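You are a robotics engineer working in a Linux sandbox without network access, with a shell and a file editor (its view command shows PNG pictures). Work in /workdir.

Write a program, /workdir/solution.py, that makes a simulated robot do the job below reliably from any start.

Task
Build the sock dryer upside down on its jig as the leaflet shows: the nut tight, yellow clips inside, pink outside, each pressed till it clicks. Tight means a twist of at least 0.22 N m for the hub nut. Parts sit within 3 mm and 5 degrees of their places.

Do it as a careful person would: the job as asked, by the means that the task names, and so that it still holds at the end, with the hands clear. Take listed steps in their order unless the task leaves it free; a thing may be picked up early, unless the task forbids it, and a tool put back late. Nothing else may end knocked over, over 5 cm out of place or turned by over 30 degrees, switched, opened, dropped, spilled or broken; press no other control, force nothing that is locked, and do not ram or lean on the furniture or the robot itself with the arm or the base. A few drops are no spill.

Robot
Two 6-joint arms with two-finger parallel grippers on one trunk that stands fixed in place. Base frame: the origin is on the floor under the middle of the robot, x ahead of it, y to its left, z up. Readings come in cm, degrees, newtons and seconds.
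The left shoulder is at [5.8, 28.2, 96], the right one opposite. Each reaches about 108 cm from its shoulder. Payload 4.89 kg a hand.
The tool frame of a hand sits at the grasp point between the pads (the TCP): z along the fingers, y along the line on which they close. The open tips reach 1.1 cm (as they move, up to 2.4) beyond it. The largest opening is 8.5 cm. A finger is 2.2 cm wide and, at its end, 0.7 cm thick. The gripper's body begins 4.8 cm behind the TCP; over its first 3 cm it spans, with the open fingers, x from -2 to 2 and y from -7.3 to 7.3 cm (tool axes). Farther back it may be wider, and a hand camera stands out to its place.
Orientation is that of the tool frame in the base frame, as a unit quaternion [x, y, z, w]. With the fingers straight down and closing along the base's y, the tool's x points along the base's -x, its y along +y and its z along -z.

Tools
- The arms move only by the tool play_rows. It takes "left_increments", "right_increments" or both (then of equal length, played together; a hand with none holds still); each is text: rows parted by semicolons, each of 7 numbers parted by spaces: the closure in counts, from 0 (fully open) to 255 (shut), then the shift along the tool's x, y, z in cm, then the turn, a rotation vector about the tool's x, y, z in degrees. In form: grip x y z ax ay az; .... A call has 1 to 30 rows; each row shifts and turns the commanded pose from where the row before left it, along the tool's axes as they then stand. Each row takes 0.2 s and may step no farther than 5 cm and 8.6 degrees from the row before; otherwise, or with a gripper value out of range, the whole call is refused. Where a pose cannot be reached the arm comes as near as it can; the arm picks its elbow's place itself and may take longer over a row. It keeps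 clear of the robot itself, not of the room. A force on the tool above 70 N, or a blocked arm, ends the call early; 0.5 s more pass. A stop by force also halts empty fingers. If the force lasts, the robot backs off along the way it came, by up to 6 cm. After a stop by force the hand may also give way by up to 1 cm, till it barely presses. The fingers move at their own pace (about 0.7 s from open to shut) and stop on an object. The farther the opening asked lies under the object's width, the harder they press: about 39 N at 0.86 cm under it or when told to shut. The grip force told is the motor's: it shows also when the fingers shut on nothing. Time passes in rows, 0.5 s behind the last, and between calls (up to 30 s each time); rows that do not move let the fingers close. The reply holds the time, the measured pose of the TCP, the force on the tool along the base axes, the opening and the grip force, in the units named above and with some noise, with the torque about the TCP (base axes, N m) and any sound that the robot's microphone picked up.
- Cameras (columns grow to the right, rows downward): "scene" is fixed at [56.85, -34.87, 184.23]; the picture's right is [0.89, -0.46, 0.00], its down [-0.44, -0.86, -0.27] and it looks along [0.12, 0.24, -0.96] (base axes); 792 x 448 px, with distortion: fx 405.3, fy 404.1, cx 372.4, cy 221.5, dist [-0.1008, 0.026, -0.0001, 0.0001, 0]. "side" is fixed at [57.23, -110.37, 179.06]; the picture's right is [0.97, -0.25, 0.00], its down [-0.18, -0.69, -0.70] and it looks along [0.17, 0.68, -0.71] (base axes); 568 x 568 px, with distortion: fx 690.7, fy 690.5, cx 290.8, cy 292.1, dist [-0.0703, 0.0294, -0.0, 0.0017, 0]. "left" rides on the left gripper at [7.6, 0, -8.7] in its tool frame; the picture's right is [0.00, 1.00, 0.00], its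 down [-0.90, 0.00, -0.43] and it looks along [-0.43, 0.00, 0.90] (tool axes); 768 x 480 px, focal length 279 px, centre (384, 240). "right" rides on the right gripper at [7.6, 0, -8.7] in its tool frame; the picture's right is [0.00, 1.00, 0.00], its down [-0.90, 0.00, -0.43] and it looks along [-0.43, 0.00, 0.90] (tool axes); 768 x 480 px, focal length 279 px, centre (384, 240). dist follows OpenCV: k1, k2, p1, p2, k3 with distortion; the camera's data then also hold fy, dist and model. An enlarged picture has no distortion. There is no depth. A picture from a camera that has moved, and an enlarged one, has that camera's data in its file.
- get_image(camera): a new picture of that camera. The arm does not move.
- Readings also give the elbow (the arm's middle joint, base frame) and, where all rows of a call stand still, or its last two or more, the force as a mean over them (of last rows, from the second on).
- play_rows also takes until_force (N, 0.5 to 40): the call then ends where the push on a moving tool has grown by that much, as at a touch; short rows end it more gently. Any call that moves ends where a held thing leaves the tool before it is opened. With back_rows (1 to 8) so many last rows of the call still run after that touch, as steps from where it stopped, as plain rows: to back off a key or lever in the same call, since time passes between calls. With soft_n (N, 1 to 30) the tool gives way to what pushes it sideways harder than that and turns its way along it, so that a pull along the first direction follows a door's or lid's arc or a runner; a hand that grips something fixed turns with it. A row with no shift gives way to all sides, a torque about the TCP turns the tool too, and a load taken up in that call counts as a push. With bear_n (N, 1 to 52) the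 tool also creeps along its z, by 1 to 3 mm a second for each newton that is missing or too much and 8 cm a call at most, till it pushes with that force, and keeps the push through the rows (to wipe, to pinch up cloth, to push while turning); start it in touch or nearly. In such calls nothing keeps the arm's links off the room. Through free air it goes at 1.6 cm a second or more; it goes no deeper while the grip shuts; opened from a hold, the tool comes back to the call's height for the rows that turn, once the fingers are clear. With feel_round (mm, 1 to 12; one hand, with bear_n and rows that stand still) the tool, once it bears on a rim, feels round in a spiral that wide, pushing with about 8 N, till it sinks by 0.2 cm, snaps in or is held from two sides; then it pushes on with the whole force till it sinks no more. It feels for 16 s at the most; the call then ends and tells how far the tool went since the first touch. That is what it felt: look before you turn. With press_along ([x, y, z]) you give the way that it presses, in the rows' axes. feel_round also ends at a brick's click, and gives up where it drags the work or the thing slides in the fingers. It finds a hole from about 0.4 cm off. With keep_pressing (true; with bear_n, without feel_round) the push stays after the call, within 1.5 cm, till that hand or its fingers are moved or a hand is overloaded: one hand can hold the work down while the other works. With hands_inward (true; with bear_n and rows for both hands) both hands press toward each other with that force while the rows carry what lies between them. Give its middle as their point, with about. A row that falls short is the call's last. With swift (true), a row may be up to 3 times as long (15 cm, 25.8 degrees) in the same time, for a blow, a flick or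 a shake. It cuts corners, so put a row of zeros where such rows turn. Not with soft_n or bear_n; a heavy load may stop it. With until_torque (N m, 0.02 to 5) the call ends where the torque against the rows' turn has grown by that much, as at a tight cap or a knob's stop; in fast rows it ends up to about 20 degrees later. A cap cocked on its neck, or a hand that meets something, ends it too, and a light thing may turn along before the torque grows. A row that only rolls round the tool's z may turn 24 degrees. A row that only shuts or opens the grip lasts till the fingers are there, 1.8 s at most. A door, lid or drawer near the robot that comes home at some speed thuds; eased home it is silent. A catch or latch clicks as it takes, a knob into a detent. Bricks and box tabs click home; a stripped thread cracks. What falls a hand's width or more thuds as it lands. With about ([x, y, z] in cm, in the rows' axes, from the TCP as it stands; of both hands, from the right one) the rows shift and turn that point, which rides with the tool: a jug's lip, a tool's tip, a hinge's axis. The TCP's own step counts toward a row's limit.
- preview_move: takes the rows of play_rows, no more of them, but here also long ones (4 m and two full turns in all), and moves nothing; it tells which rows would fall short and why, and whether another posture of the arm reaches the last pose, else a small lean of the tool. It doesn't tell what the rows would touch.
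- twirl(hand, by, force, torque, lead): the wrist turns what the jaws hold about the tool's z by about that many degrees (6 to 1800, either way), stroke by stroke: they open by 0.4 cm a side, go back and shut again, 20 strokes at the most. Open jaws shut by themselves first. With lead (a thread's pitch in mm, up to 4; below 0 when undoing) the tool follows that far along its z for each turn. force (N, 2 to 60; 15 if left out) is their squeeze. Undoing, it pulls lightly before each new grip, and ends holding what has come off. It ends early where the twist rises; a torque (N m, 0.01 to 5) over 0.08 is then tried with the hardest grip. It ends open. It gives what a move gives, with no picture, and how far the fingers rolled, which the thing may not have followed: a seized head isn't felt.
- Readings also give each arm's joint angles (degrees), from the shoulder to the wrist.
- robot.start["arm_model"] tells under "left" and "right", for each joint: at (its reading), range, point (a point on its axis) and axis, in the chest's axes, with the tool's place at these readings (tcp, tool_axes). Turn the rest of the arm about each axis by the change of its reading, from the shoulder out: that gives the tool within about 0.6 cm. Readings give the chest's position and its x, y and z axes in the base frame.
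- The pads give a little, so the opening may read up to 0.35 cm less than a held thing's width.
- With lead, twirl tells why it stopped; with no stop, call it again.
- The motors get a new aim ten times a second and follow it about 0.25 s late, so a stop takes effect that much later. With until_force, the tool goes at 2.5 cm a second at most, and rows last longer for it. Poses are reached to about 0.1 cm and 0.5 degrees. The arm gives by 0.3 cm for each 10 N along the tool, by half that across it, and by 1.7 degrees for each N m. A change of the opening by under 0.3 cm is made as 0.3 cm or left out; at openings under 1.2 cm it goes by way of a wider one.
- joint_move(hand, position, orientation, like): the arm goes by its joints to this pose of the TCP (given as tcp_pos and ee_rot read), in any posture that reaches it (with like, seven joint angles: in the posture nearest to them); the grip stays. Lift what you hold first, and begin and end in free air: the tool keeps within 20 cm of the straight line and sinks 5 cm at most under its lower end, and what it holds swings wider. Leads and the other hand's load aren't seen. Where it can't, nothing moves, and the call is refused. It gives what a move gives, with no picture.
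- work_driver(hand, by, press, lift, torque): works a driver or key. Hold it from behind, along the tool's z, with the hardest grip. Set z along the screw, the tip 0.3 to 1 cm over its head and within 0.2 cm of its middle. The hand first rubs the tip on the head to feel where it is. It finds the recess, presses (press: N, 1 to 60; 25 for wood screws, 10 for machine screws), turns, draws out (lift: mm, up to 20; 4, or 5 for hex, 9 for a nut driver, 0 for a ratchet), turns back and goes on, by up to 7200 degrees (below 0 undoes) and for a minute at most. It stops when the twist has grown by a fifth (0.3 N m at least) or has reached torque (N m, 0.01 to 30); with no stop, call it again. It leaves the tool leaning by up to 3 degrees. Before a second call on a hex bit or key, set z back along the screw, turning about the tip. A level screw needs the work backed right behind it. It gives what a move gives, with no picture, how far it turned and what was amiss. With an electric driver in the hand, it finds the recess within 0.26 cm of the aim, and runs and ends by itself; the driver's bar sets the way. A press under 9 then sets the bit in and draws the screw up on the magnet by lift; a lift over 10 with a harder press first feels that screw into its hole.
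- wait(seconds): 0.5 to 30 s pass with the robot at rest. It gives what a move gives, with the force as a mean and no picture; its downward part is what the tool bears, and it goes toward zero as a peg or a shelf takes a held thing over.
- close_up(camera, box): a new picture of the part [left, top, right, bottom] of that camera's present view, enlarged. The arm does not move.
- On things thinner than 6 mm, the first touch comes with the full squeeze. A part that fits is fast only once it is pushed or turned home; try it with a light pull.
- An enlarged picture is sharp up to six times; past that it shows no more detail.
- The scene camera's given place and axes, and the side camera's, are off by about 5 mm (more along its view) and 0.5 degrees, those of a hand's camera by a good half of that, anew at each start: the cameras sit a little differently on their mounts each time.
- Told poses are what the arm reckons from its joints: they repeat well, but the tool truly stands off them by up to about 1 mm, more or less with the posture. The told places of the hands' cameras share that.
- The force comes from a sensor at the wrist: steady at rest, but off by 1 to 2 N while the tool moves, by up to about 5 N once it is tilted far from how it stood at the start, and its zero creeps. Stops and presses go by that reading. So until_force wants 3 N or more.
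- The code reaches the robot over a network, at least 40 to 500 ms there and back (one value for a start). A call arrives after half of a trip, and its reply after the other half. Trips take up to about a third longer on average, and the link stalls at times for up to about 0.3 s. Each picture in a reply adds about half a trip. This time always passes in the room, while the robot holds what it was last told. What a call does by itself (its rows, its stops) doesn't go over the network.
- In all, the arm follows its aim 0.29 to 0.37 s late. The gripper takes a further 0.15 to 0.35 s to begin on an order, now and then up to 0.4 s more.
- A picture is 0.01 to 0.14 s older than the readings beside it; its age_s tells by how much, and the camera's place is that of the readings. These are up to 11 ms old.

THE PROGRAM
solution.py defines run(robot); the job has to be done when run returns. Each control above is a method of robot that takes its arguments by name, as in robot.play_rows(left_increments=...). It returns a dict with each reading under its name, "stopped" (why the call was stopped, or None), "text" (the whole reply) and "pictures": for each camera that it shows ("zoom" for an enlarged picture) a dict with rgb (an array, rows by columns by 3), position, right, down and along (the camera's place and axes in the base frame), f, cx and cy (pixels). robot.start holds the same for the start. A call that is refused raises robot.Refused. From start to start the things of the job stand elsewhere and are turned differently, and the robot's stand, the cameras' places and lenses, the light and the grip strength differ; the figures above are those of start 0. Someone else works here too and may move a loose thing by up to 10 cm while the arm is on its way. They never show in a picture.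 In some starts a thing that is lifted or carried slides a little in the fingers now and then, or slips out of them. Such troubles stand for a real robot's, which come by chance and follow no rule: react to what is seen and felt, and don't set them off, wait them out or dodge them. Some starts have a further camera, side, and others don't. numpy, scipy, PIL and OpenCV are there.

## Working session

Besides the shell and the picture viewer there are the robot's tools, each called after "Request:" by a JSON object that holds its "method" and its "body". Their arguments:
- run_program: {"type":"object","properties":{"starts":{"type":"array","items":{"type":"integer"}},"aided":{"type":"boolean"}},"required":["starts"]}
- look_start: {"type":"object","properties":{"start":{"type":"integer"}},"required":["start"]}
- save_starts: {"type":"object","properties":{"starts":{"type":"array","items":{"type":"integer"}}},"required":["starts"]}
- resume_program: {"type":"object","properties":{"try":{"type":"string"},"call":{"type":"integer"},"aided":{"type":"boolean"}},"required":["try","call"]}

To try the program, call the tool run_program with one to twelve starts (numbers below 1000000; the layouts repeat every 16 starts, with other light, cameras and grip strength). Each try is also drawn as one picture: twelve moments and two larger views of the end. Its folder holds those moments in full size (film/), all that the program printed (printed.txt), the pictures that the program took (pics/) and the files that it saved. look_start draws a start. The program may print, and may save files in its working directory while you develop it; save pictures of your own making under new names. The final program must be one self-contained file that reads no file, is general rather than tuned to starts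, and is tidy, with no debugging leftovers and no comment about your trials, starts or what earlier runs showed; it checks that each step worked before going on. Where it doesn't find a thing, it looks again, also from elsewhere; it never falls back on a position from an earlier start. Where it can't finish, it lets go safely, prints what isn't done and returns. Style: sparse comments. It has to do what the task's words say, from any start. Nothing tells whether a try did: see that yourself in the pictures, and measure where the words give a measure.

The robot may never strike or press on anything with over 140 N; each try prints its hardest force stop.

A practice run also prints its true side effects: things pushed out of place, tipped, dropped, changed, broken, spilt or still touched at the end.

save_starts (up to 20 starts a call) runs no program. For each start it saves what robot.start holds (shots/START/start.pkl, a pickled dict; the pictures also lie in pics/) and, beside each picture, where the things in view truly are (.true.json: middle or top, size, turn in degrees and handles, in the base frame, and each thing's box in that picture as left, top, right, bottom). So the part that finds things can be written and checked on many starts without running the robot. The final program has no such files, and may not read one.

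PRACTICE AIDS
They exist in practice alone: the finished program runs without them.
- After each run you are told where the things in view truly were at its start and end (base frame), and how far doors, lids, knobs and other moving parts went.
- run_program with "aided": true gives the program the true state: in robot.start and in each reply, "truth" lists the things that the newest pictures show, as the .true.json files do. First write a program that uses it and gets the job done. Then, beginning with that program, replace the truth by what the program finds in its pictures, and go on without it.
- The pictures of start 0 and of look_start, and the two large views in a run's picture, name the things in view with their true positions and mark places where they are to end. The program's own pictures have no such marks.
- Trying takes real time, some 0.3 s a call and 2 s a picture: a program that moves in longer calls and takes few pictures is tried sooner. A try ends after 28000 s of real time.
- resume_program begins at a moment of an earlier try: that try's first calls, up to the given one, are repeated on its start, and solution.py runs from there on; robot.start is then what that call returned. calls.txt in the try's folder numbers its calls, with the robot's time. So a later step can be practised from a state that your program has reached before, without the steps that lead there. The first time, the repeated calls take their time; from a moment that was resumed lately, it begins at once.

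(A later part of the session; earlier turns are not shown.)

Request:
{"method": "run_program", "body": {"starts": [102,103,104,105,106,107,108,109,110,111,112,113], "aided": false}}

```text
start 102: the program ran to its end; ended at 1186 s after 548 calls; force stops 0; side effects: none; picture: runs/055_start102/film.png
truly, at the start (base frame, cm): dryer arm middle [101.5, 32.4, 74.7], turned 69.0 degrees; dryer arm middle [64.3, -32.5, 74.7], turned -109.0 degrees; dryer arm middle [64.7, 33.1, 74.7], turned 66.0 degrees; dryer arm middle [73.3, -25.7, 74.7], turned 80.0 degrees; dryer arm middle [72.2, 31.3, 74.7], turned 80.0 degrees; dryer arm middle [60.2, -1.6, 74.7], turned 95.0 degrees; hub nut middle [95.0, 17.7, 75.2], turned -129.0 degrees; yellow sock clip middle [80.0, 38.0, 78.0], turned -90.0 degrees; yellow sock clip middle [80.0, 32.5, 78.0], turned -90.0 degrees; yellow sock clip middle [80.0, 27.0, 78.0], turned -90.0 degrees; yellow sock clip middle [85.6, 38.0, 78.0], turned -90.0 degrees; yellow sock clip middle [85.6, 32.5, 78.0], turned -90.0 degrees; yellow sock clip middle [85.6, 27.0, 78.0], turned -90.0 degrees; pink sock clip middle [80.0, -25.0, 78.0], turned -90.0 degrees; pink sock clip middle [80.0, -30.5, 78.0], turned -90.0 degrees; pink sock clip middle [80.0, -36.0, 78.0], turned -90.0 degrees
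truly, at the end (base frame, cm): dryer arm middle [85.8, 5.3, 76.3], turned 29.0 degrees; dryer arm middle [78.2, -7.8, 76.3], turned -90.0 degrees; dryer arm middle [78.2, 9.8, 76.3], turned 90.0 degrees; dryer arm middle [85.8, -3.4, 76.3], turned -30.0 degrees; dryer arm middle [70.7, -3.5, 76.3], turned -149.0 degrees; dryer arm middle [70.6, 5.3, 76.3], turned 151.0 degrees; hub nut middle [78.2, 1.0, 78.0], turned 141.0 degrees; yellow sock clip middle [70.4, -3.7, 79.4], turned 30.0 degrees; yellow sock clip middle [78.2, -8.1, 79.4], turned 89.0 degrees; yellow sock clip middle [86.1, 5.5, 79.4], turned -150.0 degrees; yellow sock clip middle [70.3, 5.5, 79.4], turned 151.0 degrees; yellow sock clip middle [78.2, 10.1, 79.4], turned -89.0 degrees; yellow sock clip middle [86.1, -3.6, 79.4], turned 149.0 degrees; pink sock clip middle [91.0, 8.2, 79.4], turned -151.0 degrees; pink sock clip middle [78.2, -13.7, 79.4], turned 90.0 degrees; pink sock clip middle [65.4, 8.2, 79.4], turned -30.0 degrees
The dryer is built.

start 103: the program ran to its end; ended at 1028 s after 515 calls; force stops 0; side effects: none; picture: runs/055_start103/film.png
truly, at the start (base frame, cm): dryer arm middle [66.4, 31.0, 74.7], turned 76.0 degrees; dryer arm middle [73.5, -27.3, 74.7], turned 80.0 degrees; dryer arm middle [59.9, 33.2, 74.7], turned -90.0 degrees; dryer arm middle [92.1, -24.2, 74.7], turned -100.0 degrees; dryer arm middle [66.2, 17.1, 74.7], turned -150.0 degrees; dryer arm middle [65.8, -27.9, 74.7], turned -69.0 degrees; hub nut middle [82.0, 47.2, 75.2], turned -93.0 degrees; yellow sock clip middle [80.0, 38.0, 78.0], turned -90.0 degrees; yellow sock clip middle [80.0, 32.5, 78.0], turned -90.0 degrees; yellow sock clip middle [80.0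, 27.0, 78.0], turned -90.0 degrees; yellow sock clip middle [85.6, 38.0, 78.0], turned -90.0 degrees; yellow sock clip middle [85.6, 32.5, 78.0], turned -90.0 degrees; yellow sock clip middle [85.6, 27.0, 78.0], turned -90.0 degrees; pink sock clip middle [80.0, -25.0, 78.0], turned -90.0 degrees; pink sock clip middle [80.0, -30.5, 78.0], turned -90.0 degrees; pink sock clip middle [80.0, -36.0, 78.0], turned -90.0 degrees
truly, at the end (base frame, cm): dryer arm middle [85.9, -3.4, 76.3], turned -31.0 degrees; dryer arm middle [78.3, 9.8, 76.3], turned 91.0 degrees; dryer arm middle [70.6, -3.2, 76.3], turned -150.0 degrees; dryer arm middle [70.7, 5.4, 76.3], turned 151.0 degrees; dryer arm middle [85.9, 5.4, 76.3], turned 30.0 degrees; dryer arm middle [78.2, -7.7, 76.3], turned -91.0 degrees; hub nut middle [78.3, 1.1, 78.0], turned -128.0 degrees; yellow sock clip middle [70.4, 5.6, 79.4], turned -29.0 degrees; yellow sock clip middle [78.3, 10.1, 79.4], turned -89.0 degrees; yellow sock clip middle [86.2, -3.6, 79.4], turned 149.0 degrees; yellow sock clip middle [70.4, -3.4, 79.4], turned 31.0 degrees; yellow sock clip middle [78.2, -8.1, 79.4], turned 89.0 degrees; yellow sock clip middle [86.2, 5.6, 79.4], turned -150.0 degrees; pink sock clip middle [91.0, -6.4, 79.4], turned 150.0 degrees; pink sock clip middle [78.1, -13.7, 79.4], turned 89.0 degrees; pink sock clip middle [65.5, 8.3, 79.4], turned -30.0 degrees
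The dryer is built.

start 104: the program ran to its end; ended at 1197 s after 583 calls; force stops 0; side effects: none; picture: runs/055_start104/film.png
truly, at the start (base frame, cm): dryer arm middle [67.0, 26.6, 74.7], turned 100.0 degrees; dryer arm middle [71.3, -32.8, 74.7], turned -95.0 degrees; dryer arm middle [70.4, 13.6, 74.7], turned -155.0 degrees; dryer arm middle [65.9, -18.9, 74.7], turned 103.0 degrees; dryer arm middle [76.1, 37.9, 74.7], turned 110.0 degrees; dryer arm middle [100.0, -27.0, 74.7], turned -114.0 degrees; hub nut middle [109.2, 22.5, 75.2], turned 23.0 degrees; yellow sock clip middle [85.0, 33.0, 78.0], turned -90.0 degrees; yellow sock clip middle [85.0, 27.5, 78.0], turned -90.0 degrees; yellow sock clip middle [85.0, 22.0, 78.0], turned -90.0 degrees; yellow sock clip middle [90.6, 33.0, 78.0], turned -90.0 degrees; yellow sock clip middle [90.6, 27.5, 78.0], turned -90.0 degrees; yellow sock clip middle [90.6, 22.0, 78.0], turned -90.0 degrees; pink sock clip middle [85.0, -30.0, 78.0], turned -90.0 degrees; pink sock clip middle [85.0, -35.5, 78.0], turned -90.0 degrees; pink sock clip middle [85.0, -41.0, 78.0], turned -90.0 degrees
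truly, at the end (base frame, cm): dryer arm middle [83.3, 4.8, 76.3], turned 91.0 degrees; dryer arm middle [83.2, -12.8, 76.3], turned -90.0 degrees; dryer arm middle [90.9, 0.4, 76.3], turned 30.0 degrees; dryer arm middle [75.6, -8.4, 76.3], turned -150.0 degrees; dryer arm middle [90.9, -8.4, 76.3], turned -30.0 degrees; dryer arm middle [75.6, 0.3, 76.3], turned 151.0 degrees; hub nut middle [83.3, -4.0, 78.0], turned -43.0 degrees; yellow sock clip middle [75.3, 0.5, 79.4], turned -29.0 degrees; yellow sock clip middle [83.3, 5.1, 79.4], turned -89.0 degrees; yellow sock clip middle [91.2, -8.5, 79.4], turned 150.0 degrees; yellow sock clip middle [75.4, -8.5, 79.4], turned 30.0 degrees; yellow sock clip middle [83.2, -13.1, 79.4], turned 89.0 degrees; yellow sock clip middle [91.2, 0.6, 79.4], turned -150.0 degrees; pink sock clip middle [96.0, -11.3, 79.4], turned 150.0 degrees; pink sock clip middle [83.2, 10.7, 79.4], turned -90.0 degrees; pink sock clip middle [70.4, 3.2, 79.4], turned -30.0 degrees
The dryer is built.

start 105: the program ran to its end; ended at 1223 s after 601 calls; force stops 0; side effects: none; picture: runs/055_start105/film.png
truly, at the start (base frame, cm): dryer arm middle [85.7, 6.6, 74.7], turned 165.0 degrees; dryer arm middle [72.0, -44.8, 74.7], turned 13.0 degrees; dryer arm middle [107.2, 17.1, 74.7], turned 17.0 degrees; dryer arm middle [80.4, -33.2, 74.7], turned 5.0 degrees; dryer arm middle [79.1, 26.8, 74.7], turned -92.0 degrees; dryer arm middle [103.1, -49.1, 74.7], turned 69.0 degrees; hub nut middle [95.8, -30.0, 75.2], turned -97.0 degrees; yellow sock clip middle [85.0, 23.0, 78.0], turned -90.0 degrees; yellow sock clip middle [85.0, 17.5, 78.0], turned -90.0 degrees; yellow sock clip middle [85.0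, 12.0, 78.0], turned -90.0 degrees; yellow sock clip middle [90.6, 23.0, 78.0], turned -90.0 degrees; yellow sock clip middle [90.6, 17.5, 78.0], turned -90.0 degrees; yellow sock clip middle [90.6, 12.0, 78.0], turned -90.0 degrees; pink sock clip middle [85.0, -40.0, 78.0], turned -90.0 degrees; pink sock clip middle [85.0, -45.5, 78.0], turned -90.0 degrees; pink sock clip middle [85.0, -51.0, 78.0], turned -90.0 degrees
truly, at the end (base frame, cm): dryer arm middle [90.8, -9.7, 76.3], turned 30.0 degrees; dryer arm middle [75.6, -9.8, 76.3], turned 151.0 degrees; dryer arm middle [90.9, -18.4, 76.3], turned -29.0 degrees; dryer arm middle [83.3, -22.8, 76.3], turned -89.0 degrees; dryer arm middle [83.2, -5.3, 76.3], turned 90.0 degrees; dryer arm middle [75.6, -18.4, 76.3], turned -150.0 degrees; hub nut middle [83.3, -14.1, 78.0], turned 23.0 degrees; yellow sock clip middle [75.4, -9.6, 79.4], turned 150.0 degrees; yellow sock clip middle [91.2, -18.6, 79.4], turned 149.0 degrees; yellow sock clip middle [91.1, -9.5, 79.4], turned -149.0 degrees; yellow sock clip middle [75.3, -18.6, 79.4], turned -150.0 degrees; yellow sock clip middle [83.3, -23.2, 79.4], turned 89.0 degrees; yellow sock clip middle [83.2, -5.0, 79.4], turned 90.0 degrees; pink sock clip middle [96.1, -21.3, 79.4], turned 151.0 degrees; pink sock clip middle [83.1, 0.6, 79.4], turned -89.0 degrees; pink sock clip middle [70.5, -6.9, 79.4], turned -29.0 degrees
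Trouble: the arm slipped out.
The dryer is built.

start 106: the program ran to its end; ended at 1273 s after 623 calls; force stops 0; side effects: none; picture: runs/055_start106/film.png
truly, at the start (base frame, cm): dryer arm middle [66.9, 12.9, 74.7], turned 83.0 degrees; dryer arm middle [71.9, -39.5, 74.7], turned 96.0 degrees; dryer arm middle [71.0, 20.7, 74.7], turned 88.0 degrees; dryer arm middle [70.6, -24.8, 74.7], turned -18.0 degrees; dryer arm middle [99.6, 11.3, 74.7], turned 3.0 degrees; dryer arm middle [102.6, -53.9, 74.7], turned 0.0 degrees; hub nut middle [78.3, 22.0, 75.2], turned -88.0 degrees; yellow sock clip middle [85.0, 28.0, 78.0], turned -90.0 degrees; yellow sock clip middle [85.0, 22.5, 78.0], turned -90.0 degrees; yellow sock clip middle [85.0, 17.0, 78.0], turned -90.0 degrees; yellow sock clip middle [90.6, 28.0, 78.0], turned -90.0 degrees; yellow sock clip middle [90.6, 22.5, 78.0], turned -90.0 degrees; yellow sock clip middle [90.6, 17.0, 78.0], turned -90.0 degrees; pink sock clip middle [85.0, -35.0, 78.0], turned -90.0 degrees; pink sock clip middle [85.0, -40.5, 78.0], turned -90.0 degrees; pink sock clip middle [85.0, -46.0, 78.0], turned -90.0 degrees
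truly, at the end (base frame, cm): dryer arm middle [83.3, -0.3, 76.3], turned 90.0 degrees; dryer arm middle [83.5, -17.8, 76.3], turned -89.0 degrees; dryer arm middle [75.7, -4.7, 76.3], turned 150.0 degrees; dryer arm middle [75.8, -13.6, 76.3], turned -148.0 degrees; dryer arm middle [90.9, -4.6, 76.3], turned 31.0 degrees; dryer arm middle [91.0, -13.3, 76.3], turned -28.0 degrees; hub nut middle [83.3, -9.1, 78.0], turned -64.0 degrees; yellow sock clip middle [85.0, 28.0, 78.0], turned -90.0 degrees; yellow sock clip middle [85.0, 22.5, 78.0], turned -90.0 degrees; yellow sock clip middle [91.3, -13.4, 79.4], turned 151.0 degrees; yellow sock clip middle [90.6, 28.0, 78.0], turned -90.0 degrees; yellow sock clip middle [90.6, 22.5, 78.0], turned -90.0 degrees; yellow sock clip middle [90.6, 17.0, 78.0], turned -90.0 degrees; pink sock clip middle [85.0, -35.0, 78.0], turned -90.0 degrees; pink sock clip middle [85.0, -40.5, 78.0], turned -90.0 degrees; pink sock clip middle [85.0, -46.0, 78.0], turned -90.0 degrees
Trouble: the arm isn't where it was.
Trouble: the fingers met something by the arm.
Trouble: the yellow clip isn't where it was.
Trouble: the yellow clip isn't where it was.
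Trouble: the yellow clip isn't where it was.
Trouble: the yellow clip isn't where it was.
Trouble: the yellow clip isn't where it was.
Trouble: the yellow clip isn't where it was.
Trouble: the yellow clip isn't where it was.
Trouble: the yellow clip isn't where it was.
Trouble: the yellow clip isn't where it was.
Trouble: the yellow clip isn't where it was.
Trouble: the yellow clip isn't where it was.
Trouble: the yellow clip isn't where it was.
Trouble: the yellow clip isn't where it was.
Trouble: the yellow clip isn't where it was.
Trouble: the yellow clip isn't where it was.
Trouble: the yellow clip isn't where it was.
Trouble: the yellow clip isn't where it was.
Trouble: the yellow clip isn't where it was.
Trouble: the yellow clip isn't where it was.
Trouble: the yellow clip isn't where it was.
Not done: the yellow clips; the pink clips; the last check.

start 107: the program ran to its end; ended at 940 s after 473 calls; force stops 0; side effects: none; picture: runs/055_start107/film.png
truly, at the start (base frame, cm): dryer arm middle [63.8, 25.7, 74.7], turned -108.0 degrees; dryer arm middle [74.3, -25.2, 74.7], turned 9.0 degrees; dryer arm middle [72.5, 12.5, 74.7], turned -155.0 degrees; dryer arm middle [66.8, -35.7, 74.7], turned -175.0 degrees; dryer arm middle [60.3, 3.5, 74.7], turned 89.0 degrees; dryer arm middle [69.6, -50.6, 74.7], turned -26.0 degrees; hub nut middle [72.5, 27.3, 75.2], turned 171.0 degrees; yellow sock clip middle [80.0, 33.0, 78.0], turned -90.0 degrees; yellow sock clip middle [80.0, 27.5, 78.0], turned -90.0 degrees; yellow sock clip middle [80.0, 22.0, 78.0], turned -90.0 degrees; yellow sock clip middle [85.6, 33.0, 78.0], turned -90.0 degrees; yellow sock clip middle [85.6, 27.5, 78.0], turned -90.0 degrees; yellow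 sock clip middle [85.6, 22.0, 78.0], turned -90.0 degrees; pink sock clip middle [80.0, -30.0, 78.0], turned -90.0 degrees; pink sock clip middle [80.0, -35.5, 78.0], turned -90.0 degrees; pink sock clip middle [80.0, -41.0, 78.0], turned -90.0 degrees
truly, at the end (base frame, cm): dryer arm middle [85.9, 0.4, 76.3], turned 29.0 degrees; dryer arm middle [70.7, 0.5, 76.3], turned 149.0 degrees; dryer arm middle [85.8, -8.5, 76.3], turned -30.0 degrees; dryer arm middle [78.2, -12.7, 76.3], turned -90.0 degrees; dryer arm middle [78.2, 4.8, 76.3], turned 90.0 degrees; dryer arm middle [70.6, -8.3, 76.3], turned -150.0 degrees; hub nut middle [78.2, -4.0, 78.0], turned -98.0 degrees; yellow sock clip middle [70.4, 0.7, 79.4], turned 149.0 degrees; yellow sock clip middle [78.2, 5.1, 79.4], turned -90.0 degrees; yellow sock clip middle [86.1, -8.6, 79.4], turned 149.0 degrees; yellow sock clip middle [70.3, -8.5, 79.4], turned 30.0 degrees; yellow sock clip middle [78.2, -13.1, 79.4], turned 91.0 degrees; yellow sock clip middle [86.2, 0.5, 79.4], turned 30.0 degrees; pink sock clip middle [90.9, -11.5, 79.4], turned 149.0 degrees; pink sock clip middle [78.2, 10.7, 79.4], turned -89.0 degrees; pink sock clip middle [65.6, 3.5, 79.4], turned -31.0 degrees
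The dryer is built.

start 108: the program ran to its end; ended at 1245 s after 568 calls; force stops 0; side effects: none; picture: runs/055_start108/film.png
truly, at the start (base frame, cm): dryer arm middle [68.0, 25.3, 74.7], turned 151.0 degrees; dryer arm middle [68.5, -22.4, 74.7], turned -164.0 degrees; dryer arm middle [97.1, 31.4, 74.7], turned 76.0 degrees; dryer arm middle [96.0, -27.5, 74.7], turned 66.0 degrees; dryer arm middle [67.6, 41.6, 74.7], turned 88.0 degrees; dryer arm middle [97.2, -7.7, 74.7], turned 83.0 degrees; hub nut middle [96.0, 12.1, 75.2], turned -172.0 degrees; yellow sock clip middle [80.0, 38.0, 78.0], turned -90.0 degrees; yellow sock clip middle [80.0, 32.5, 78.0], turned -90.0 degrees; yellow sock clip middle [80.0, 27.0, 78.0], turned -90.0 degrees; yellow sock clip middle [85.6, 38.0, 78.0], turned -90.0 degrees; yellow sock clip middle [85.6, 32.5, 78.0], turned -90.0 degrees; yellow sock clip middle [85.6, 27.0, 78.0], turned -90.0 degrees; pink sock clip middle [80.0, -25.0, 78.0], turned -90.0 degrees; pink sock clip middle [80.0, -30.5, 78.0], turned -90.0 degrees; pink sock clip middle [80.0, -36.0, 78.0], turned -90.0 degrees
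truly, at the end (base frame, cm): dryer arm middle [85.8, 5.4, 76.3], turned 30.0 degrees; dryer arm middle [70.6, -3.4, 76.3], turned -150.0 degrees; dryer arm middle [85.8, -3.4, 76.3], turned -29.0 degrees; dryer arm middle [78.3, -7.8, 76.3], turned -89.0 degrees; dryer arm middle [70.7, 5.4, 76.3], turned 150.0 degrees; dryer arm middle [78.2, 9.8, 76.3], turned 90.0 degrees; hub nut middle [78.3, 1.0, 78.0], turned -63.0 degrees; yellow sock clip middle [70.3, -3.6, 79.4], turned 29.0 degrees; yellow sock clip middle [78.3, -8.1, 79.4], turned 91.0 degrees; yellow sock clip middle [86.1, 5.5, 79.4], turned -150.0 degrees; yellow sock clip middle [70.4, 5.6, 79.4], turned 149.0 degrees; yellow sock clip middle [78.2, 10.1, 79.4], turned -90.0 degrees; yellow sock clip middle [86.1, -3.5, 79.4], turned -29.0 degrees; pink sock clip middle [90.9, 8.4, 79.4], turned -150.0 degrees; pink sock clip middle [78.3, -13.7, 79.4], turned 91.0 degrees; pink sock clip middle [65.5, -6.3, 79.4], turned 30.0 degrees
Trouble: the arm isn't where it was.
The dryer is built.

start 109: the program ran to its end; ended at 1299 s after 557 calls; force stops 0; side effects: none; picture: runs/055_start109/film.png
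truly, at the start (base frame, cm): dryer arm middle [68.4, 17.0, 74.7], turned 173.0 degrees; dryer arm middle [73.1, -52.5, 74.7], turned -118.0 degrees; dryer arm middle [90.8, 9.5, 74.7], turned -19.0 degrees; dryer arm middle [58.9, -5.2, 74.7], turned 98.0 degrees; dryer arm middle [69.6, 27.9, 74.7], turned 72.0 degrees; dryer arm middle [97.9, -31.1, 74.7], turned 24.0 degrees; hub nut middle [85.8, 42.1, 75.2], turned 159.0 degrees; yellow sock clip middle [80.0, 33.0, 78.0], turned -90.0 degrees; yellow sock clip middle [80.0, 27.5, 78.0], turned -90.0 degrees; yellow sock clip middle [80.0, 22.0, 78.0], turned -90.0 degrees; yellow sock clip middle [85.6, 33.0, 78.0], turned -90.0 degrees; yellow sock clip middle [85.6, 27.5, 78.0], turned -90.0 degrees; yellow sock clip middle [85.6, 22.0, 78.0], turned -90.0 degrees; pink sock clip middle [80.0, -30.0, 78.0], turned -90.0 degrees; pink sock clip middle [80.0, -35.5, 78.0], turned -90.0 degrees; pink sock clip middle [80.0, -41.0, 78.0], turned -90.0 degrees
truly, at the end (base frame, cm): dryer arm middle [78.3, 4.8, 76.3], turned 90.0 degrees; dryer arm middle [78.2, -12.7, 76.3], turned -90.0 degrees; dryer arm middle [85.9, -8.3, 76.3], turned -30.0 degrees; dryer arm middle [70.6, -8.3, 76.3], turned -149.0 degrees; dryer arm middle [86.0, 0.4, 76.3], turned 29.0 degrees; dryer arm middle [70.6, 0.5, 76.3], turned 150.0 degrees; hub nut middle [78.3, -3.9, 78.0], turned -119.0 degrees; yellow sock clip middle [70.4, 0.6, 79.4], turned -30.0 degrees; yellow sock clip middle [78.2, -13.0, 79.4], turned -90.0 degrees; yellow sock clip middle [86.1, -8.5, 79.4], turned 150.0 degrees; yellow sock clip middle [70.4, -8.5, 79.4], turned 30.0 degrees; yellow sock clip middle [78.3, 5.1, 79.4], turned -90.0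 degrees; yellow sock clip middle [86.2, 0.5, 79.4], turned -151.0 degrees; pink sock clip middle [91.0, -11.3, 79.4], turned 149.0 degrees; pink sock clip middle [78.2, -18.6, 79.4], turned 90.0 degrees; pink sock clip middle [65.5, -11.3, 79.4], turned 31.0 degrees
Trouble: the arm isn't in the hand as it should be.
The dryer is built.

start 110: the program ran to its end; ended at 1172 s after 520 calls; force stops 0; side effects: none; picture: runs/055_start110/film.png
truly, at the start (base frame, cm): dryer arm middle [61.3, 12.8, 74.7], turned 75.0 degrees; dryer arm middle [92.6, -37.5, 74.7], turned -65.0 degrees; dryer arm middle [72.7, 19.0, 74.7], turned -76.0 degrees; dryer arm middle [66.8, -36.9, 74.7], turned 1.0 degrees; dryer arm middle [99.0, 36.0, 74.7], turned 42.0 degrees; dryer arm middle [66.6, -58.4, 74.7], turned -72.0 degrees; hub nut middle [95.5, 16.3, 75.2], turned 1.0 degrees; yellow sock clip middle [80.0, 28.0, 78.0], turned -90.0 degrees; yellow sock clip middle [80.0, 22.5, 78.0], turned -90.0 degrees; yellow sock clip middle [80.0, 17.0, 78.0], turned -90.0 degrees; yellow sock clip middle [85.6, 28.0, 78.0], turned -90.0 degrees; yellow sock clip middle [85.6, 22.5, 78.0], turned -90.0 degrees; yellow sock clip middle [85.6, 17.0, 78.0], turned -90.0 degrees; pink sock clip middle [80.0, -35.0, 78.0], turned -90.0 degrees; pink sock clip middle [80.0, -40.5, 78.0], turned -90.0 degrees; pink sock clip middle [80.0, -46.0, 78.0], turned -90.0 degrees
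truly, at the end (base frame, cm): dryer arm middle [78.2, -0.2, 76.3], turned 90.0 degrees; dryer arm middle [85.8, -13.4, 76.3], turned -29.0 degrees; dryer arm middle [70.5, -4.7, 76.3], turned 151.0 degrees; dryer arm middle [78.2, -17.8, 76.3], turned -90.0 degrees; dryer arm middle [85.8, -4.7, 76.3], turned 30.0 degrees; dryer arm middle [70.6, -13.4, 76.3], turned -151.0 degrees; hub nut middle [78.2, -9.0, 78.0], turned 142.0 degrees; yellow sock clip middle [70.3, -13.5, 79.4], turned 30.0 degrees; yellow sock clip middle [78.2, 0.1, 79.4], turned -90.0 degrees; yellow sock clip middle [86.1, -13.5, 79.4], turned 150.0 degrees; yellow sock clip middle [70.3, -4.5, 79.4], turned 150.0 degrees; yellow sock clip middle [78.2, -18.1, 79.4], turned 90.0 degrees; yellow sock clip middle [86.1, -4.5, 79.4], turned -150.0 degrees; pink sock clip middle [91.0, -1.7, 79.4], turned -151.0 degrees; pink sock clip middle [78.2, -23.7, 79.4], turned 90.0 degrees; pink sock clip middle [65.4, -16.3, 79.4], turned 30.0 degrees
Trouble: the arm isn't in the hand as it should be.
Trouble: the yellow clip slipped out.
The dryer is built.

start 111: the program ran to its end; ended at 1286 s after 623 calls; force stops 0; side effects: none; picture: runs/055_start111/film.png
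truly, at the start (base frame, cm): dryer arm middle [70.2, 8.7, 74.7], turned -131.0 degrees; dryer arm middle [70.4, -30.0, 74.7], turned -71.0 degrees; dryer arm middle [73.7, 35.4, 74.7], turned 13.0 degrees; dryer arm middle [100.7, -27.2, 74.7], turned 89.0 degrees; dryer arm middle [77.0, 24.2, 74.7], turned -85.0 degrees; dryer arm middle [71.6, -47.0, 74.7], turned 21.0 degrees; hub nut middle [84.1, 45.5, 75.2], turned -4.0 degrees; yellow sock clip middle [85.0, 33.0, 78.0], turned -90.0 degrees; yellow sock clip middle [85.0, 27.5, 78.0], turned -90.0 degrees; yellow sock clip middle [85.0, 22.0, 78.0], turned -90.0 degrees; yellow sock clip middle [90.6, 33.0, 78.0], turned -90.0 degrees; yellow sock clip middle [90.6, 27.5, 78.0], turned -90.0 degrees; yellow sock clip middle [90.6, 22.0, 78.0], turned -90.0 degrees; pink sock clip middle [85.0, -30.0, 78.0], turned -90.0 degrees; pink sock clip middle [85.0, -35.5, 78.0], turned -90.0 degrees; pink sock clip middle [85.0, -41.0, 78.0], turned -90.0 degrees
truly, at the end (base frame, cm): dryer arm middle [75.6, -8.5, 76.3], turned -150.0 degrees; dryer arm middle [83.2, -12.9, 76.3], turned -91.0 degrees; dryer arm middle [90.8, 0.4, 76.3], turned 31.0 degrees; dryer arm middle [90.9, -8.4, 76.3], turned -30.0 degrees; dryer arm middle [75.7, 0.3, 76.3], turned 150.0 degrees; dryer arm middle [83.2, 4.7, 76.3], turned 90.0 degrees; hub nut middle [83.3, -4.1, 78.0], turned 14.0 degrees; yellow sock clip middle [75.4, 0.5, 79.4], turned -29.0 degrees; yellow sock clip middle [83.2, 5.0, 79.4], turned -90.0 degrees; yellow sock clip middle [91.1, -8.6, 79.4], turned 150.0 degrees; yellow sock clip middle [75.4, -8.6, 79.4], turned 30.0 degrees; yellow sock clip middle [83.2, -13.2, 79.4], turned 89.0 degrees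; yellow sock clip middle [91.1, 0.6, 79.4], turned -149.0 degrees; pink sock clip middle [95.9, 3.4, 79.4], turned -148.0 degrees; pink sock clip middle [83.1, -18.8, 79.4], turned 89.0 degrees; pink sock clip middle [70.6, 3.3, 79.4], turned -30.0 degrees
The dryer is built.

start 112: the program ran to its end; ended at 1188 s after 529 calls; force stops 0; side effects: none; picture: runs/055_start112/film.png
truly, at the start (base frame, cm): dryer arm middle [75.4, 22.4, 74.7], turned -89.0 degrees; dryer arm middle [66.2, -28.5, 74.7], turned -68.0 degrees; dryer arm middle [67.7, 7.2, 74.7], turned 31.0 degrees; dryer arm middle [68.7, -53.1, 74.7], turned -155.0 degrees; dryer arm middle [70.3, 21.4, 74.7], turned 101.0 degrees; dryer arm middle [74.7, -36.7, 74.7], turned -98.0 degrees; hub nut middle [108.1, 24.8, 75.2], turned 168.0 degrees; yellow sock clip middle [80.0, 28.0, 78.0], turned -90.0 degrees; yellow sock clip middle [80.0, 22.5, 78.0], turned -90.0 degrees; yellow sock clip middle [80.0, 17.0, 78.0], turned -90.0 degrees; yellow sock clip middle [85.6, 28.0, 78.0], turned -90.0 degrees; yellow sock clip middle [85.6, 22.5, 78.0], turned -90.0 degrees; yellow sock clip middle [85.6, 17.0, 78.0], turned -90.0 degrees; pink sock clip middle [80.0, -35.0, 78.0], turned -90.0 degrees; pink sock clip middle [80.0, -40.5, 78.0], turned -90.0 degrees; pink sock clip middle [80.0, -46.0, 78.0], turned -90.0 degrees
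truly, at the end (base frame, cm): dryer arm middle [85.9, -4.6, 76.3], turned 30.0 degrees; dryer arm middle [70.6, -13.2, 76.3], turned -150.0 degrees; dryer arm middle [78.3, -0.2, 76.3], turned 90.0 degrees; dryer arm middle [78.2, -17.8, 76.3], turned -90.0 degrees; dryer arm middle [70.7, -4.5, 76.3], turned 150.0 degrees; dryer arm middle [85.8, -13.5, 76.3], turned -31.0 degrees; hub nut middle [78.3, -9.0, 78.0], turned 124.0 degrees; yellow sock clip middle [70.4, -4.4, 79.4], turned 150.0 degrees; yellow sock clip middle [78.3, 0.1, 79.4], turned -90.0 degrees; yellow sock clip middle [86.1, -13.7, 79.4], turned 150.0 degrees; yellow sock clip middle [70.3, -13.4, 79.4], turned 30.0 degrees; yellow sock clip middle [78.2, -18.1, 79.4], turned 90.0 degrees; yellow sock clip middle [86.2, -4.5, 79.4], turned -150.0 degrees; pink sock clip middle [90.9, -16.5, 79.4], turned 150.0 degrees; pink sock clip middle [78.3, 5.7, 79.4], turned -90.0 degrees; pink sock clip middle [65.5, -1.6, 79.4], turned -31.0 degrees
Trouble: the arm slipped out.
The dryer is built.

start 113: the program ran to its end; ended at 5486 s after 2947 calls; force stops 1, the hardest at 70 N; side effects: none; picture: runs/055_start113/film.png
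truly, at the start (base frame, cm): dryer arm middle [70.6, 19.6, 74.7], turned 38.0 degrees; dryer arm middle [73.7, -22.8, 74.7], turned -44.0 degrees; dryer arm middle [101.2, 44.1, 74.7], turned 94.0 degrees; dryer arm middle [100.8, -11.3, 74.7], turned -111.0 degrees; dryer arm middle [101.9, 33.9, 74.7], turned -180.0 degrees; dryer arm middle [89.0, -43.5, 74.7], turned 171.0 degrees; hub nut middle [99.0, 22.1, 75.2], turned 127.0 degrees; yellow sock clip middle [85.0, 38.0, 78.0], turned -90.0 degrees; yellow sock clip middle [85.0, 32.5, 78.0], turned -90.0 degrees; yellow sock clip middle [85.0, 27.0, 78.0], turned -90.0 degrees; yellow sock clip middle [90.6, 38.0, 78.0], turned -90.0 degrees; yellow sock clip middle [90.6, 32.5, 78.0], turned -90.0 degrees; yellow sock clip middle [90.6, 27.0, 78.0], turned -90.0 degrees; pink sock clip middle [85.0, -25.0, 78.0], turned -90.0 degrees; pink sock clip middle [85.0, -30.5, 78.0], turned -90.0 degrees; pink sock clip middle [85.0, -36.0, 78.0], turned -90.0 degrees
truly, at the end (base frame, cm): dryer arm middle [83.1, 9.9, 76.3], turned 91.0 degrees; dryer arm middle [75.6, 5.4, 76.3], turned 151.0 degrees; dryer arm middle [90.9, 5.4, 76.3], turned 30.0 degrees; dryer arm middle [70.9, -3.0, 76.1], turned -103.0 degrees; dryer arm middle [90.8, -3.5, 76.3], turned -31.0 degrees; dryer arm middle [83.2, -7.8, 76.3], turned -90.0 degrees; hub nut middle [83.3, 1.1, 79.0], turned -32.0 degrees; yellow sock clip middle [75.3, 5.6, 79.4], turned 151.0 degrees; yellow sock clip middle [83.2, -8.1, 79.4], turned 89.0 degrees; yellow sock clip middle [91.1, 5.6, 79.4], turned -150.0 degrees; yellow sock clip middle [74.7, -3.8, 79.0], turned 30.0 degrees; yellow sock clip middle [83.1, 10.2, 79.4], turned -88.0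 degrees; yellow sock clip middle [91.1, -3.6, 79.4], turned -31.0 degrees; pink sock clip middle [95.9, -6.5, 79.4], turned 150.0 degrees; pink sock clip middle [83.2, -13.7, 79.4], turned 91.0 degrees; pink sock clip middle [70.5, 8.3, 79.4], turned -29.0 degrees
Trouble: the arm isn't where it was.
Trouble: the yellow clip doesn't go into its place.
Trouble: the yellow clip isn't where it was.
Trouble: the yellow clip slipped out.
Trouble: the fingers missed the pink clip.
Trouble: the fingers missed the pink clip.
Trouble: the fingers missed the pink clip.
Trouble: the pink clip isn't where it was.
Trouble: the fingers missed the pink clip.
Trouble: the fingers missed the pink clip.
Trouble: the pink clip lay awkwardly and must be laid down anew.
Trouble: the fingers missed the pink clip.
Trouble: no pink clip in sight.
Trouble: no pink clip in sight.
Trouble: no pink clip in sight.
Trouble: no pink clip in sight.
Trouble: no pink clip in sight.
Trouble: the yellow clip isn't where it was.
Trouble: the fingers missed the yellow clip.
Trouble: the fingers met something by the yellow clip.
Trouble: the yellow clip lay awkwardly and must be laid down anew.
Trouble: the fingers met something by the yellow clip.
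Trouble: the yellow clip lay awkwardly and must be laid down anew.
Trouble: the fingers met something by the yellow clip.
Trouble: the yellow clip lay awkwardly and must be laid down anew.
Trouble: the fingers met something by the yellow clip.
Trouble: the yellow clip lay awkwardly and must be laid down anew.
Trouble: the fingers missed the yellow clip.
Trouble: the fingers missed the yellow clip.
Trouble: the fingers missed the yellow clip.
Trouble: the fingers missed the yellow clip.
Trouble: the fingers missed the yellow clip.
Trouble: the fingers missed the yellow clip.
Trouble: the fingers missed the yellow clip.
Trouble: the yellow clip doesn't go into its place.
Trouble: the fingers missed the yellow clip.
Trouble: no pink clip in sight.
Trouble: no pink clip in sight.
Trouble: no pink clip in sight.
Trouble: no pink clip in sight.
Trouble: no pink clip in sight.
Trouble: no pink clip in sight.
Trouble: no pink clip in sight.
Trouble: no pink clip in sight.
Trouble: no pink clip in sight.
Trouble: no pink clip in sight.
Trouble: no pink clip in sight.
Trouble: no pink clip in sight.
Trouble: no pink clip in sight.
Trouble: no pink clip in sight.
Trouble: no pink clip in sight.
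Trouble: no pink clip in sight.
Trouble: no pink clip in sight.
Trouble: no pink clip in sight.
Trouble: no pink clip in sight.
Trouble: no pink clip in sight.
Not done: the pink clips; the last check; a yellow clip stands in its socket, but no click was heard; a yellow clip stands in its socket, but no click was heard.
```

```bash
cd /workdir && ls runs/055_start106 runs/055_start113 && ls runs/055_start106/pics | wc -l && cat runs/055_start106/printed.txt | head -8; head -c 1500 runs/055_start106/calls.txt
```

```text
runs/055_start106:
calls.txt
film
film.png
pics
printed.txt
solution.py

runs/055_start113:
calls.txt
film
film.png
pics
printed.txt
solution.py
344
Trouble: the arm isn't where it was.
Trouble: the fingers met something by the arm.
Trouble: the yellow clip isn't where it was.
Trouble: the yellow clip isn't where it was.
Trouble: the yellow clip isn't where it was.
Trouble: the yellow clip isn't where it was.
Trouble: the yellow clip isn't where it was.
Trouble: the yellow clip isn't where it was.
1 2.1 s play_rows
2 4.9 s play_rows
3 5.0 s get_image
4 10.8 s play_rows
5 10.9 s get_image
6 14.4 s play_rows
7 14.5 s get_image
8 18.1 s play_rows
9 18.1 s get_image
10 21.5 s play_rows
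11 21.6 s get_image
12 27.5 s play_rows
13 32.2 s play_rows
14 32.3 s get_image
15 35.9 s play_rows
16 36.0 s get_image
17 39.5 s play_rows
18 39.6 s get_image
19 43.0 s play_rows
20 43.0 s get_image
21 48.1 s play_rows
22 48.2 s get_image
23 53.2 s play_rows
24 53.2 s close_up
25 56.1 s play_rows
26 56.2 s close_up
27 57.2 s play_rows
28 58.9 s play_rows
29 59.0 s close_up
30 60.8 s play_rows
31 61.9 s play_rows
32 62.0 s close_up
33 66.8 s play_rows
34 66.8 s get_image
35 67.0 s close_up
36 68.5 s play_rows
37 69.7 s play_rows
38 72.4 s play_rows
39 73.9 s play_rows
40 75.2 s play_rows
41 75.3 s close_up
42 80.9 s play_rows
43 81.0 s close_up
44 85.3 s play_rows
45 85.4 s close_up
46 86.4 s play_rows
47 88.1 s play_rows
48 88.2 s close_up
49 90.0 s play_rows
50 91.1 s play_rows
51 91.2 s close_up
52 97.2 s play_rows
53 97.2 s get_image
54 97.3 s close_up
55 98.7 s play_rows
56 99.8 s play_rows
57 102.4 s play_rows
58 104.3 s play_rows
59 105.7 s play_rows
60 105.7 s close_up
61 109.9 s play_rows
62 110.0 s close_up
63 112.5 s play_rows
64 112.5 s close_up
65 113.5 s play_rows
66 115.2 s play_rows
67 115.3 s close_up
68 117.1 s play_rows
69 118.2 s play_rows
70 118.4 s close_up
71 122.8 s play_rows
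72 122.9 s get_image
73 123.0 s close_up
74 124.2 s play_rows
75 125.3 s play_rows
76 127.0 s
```

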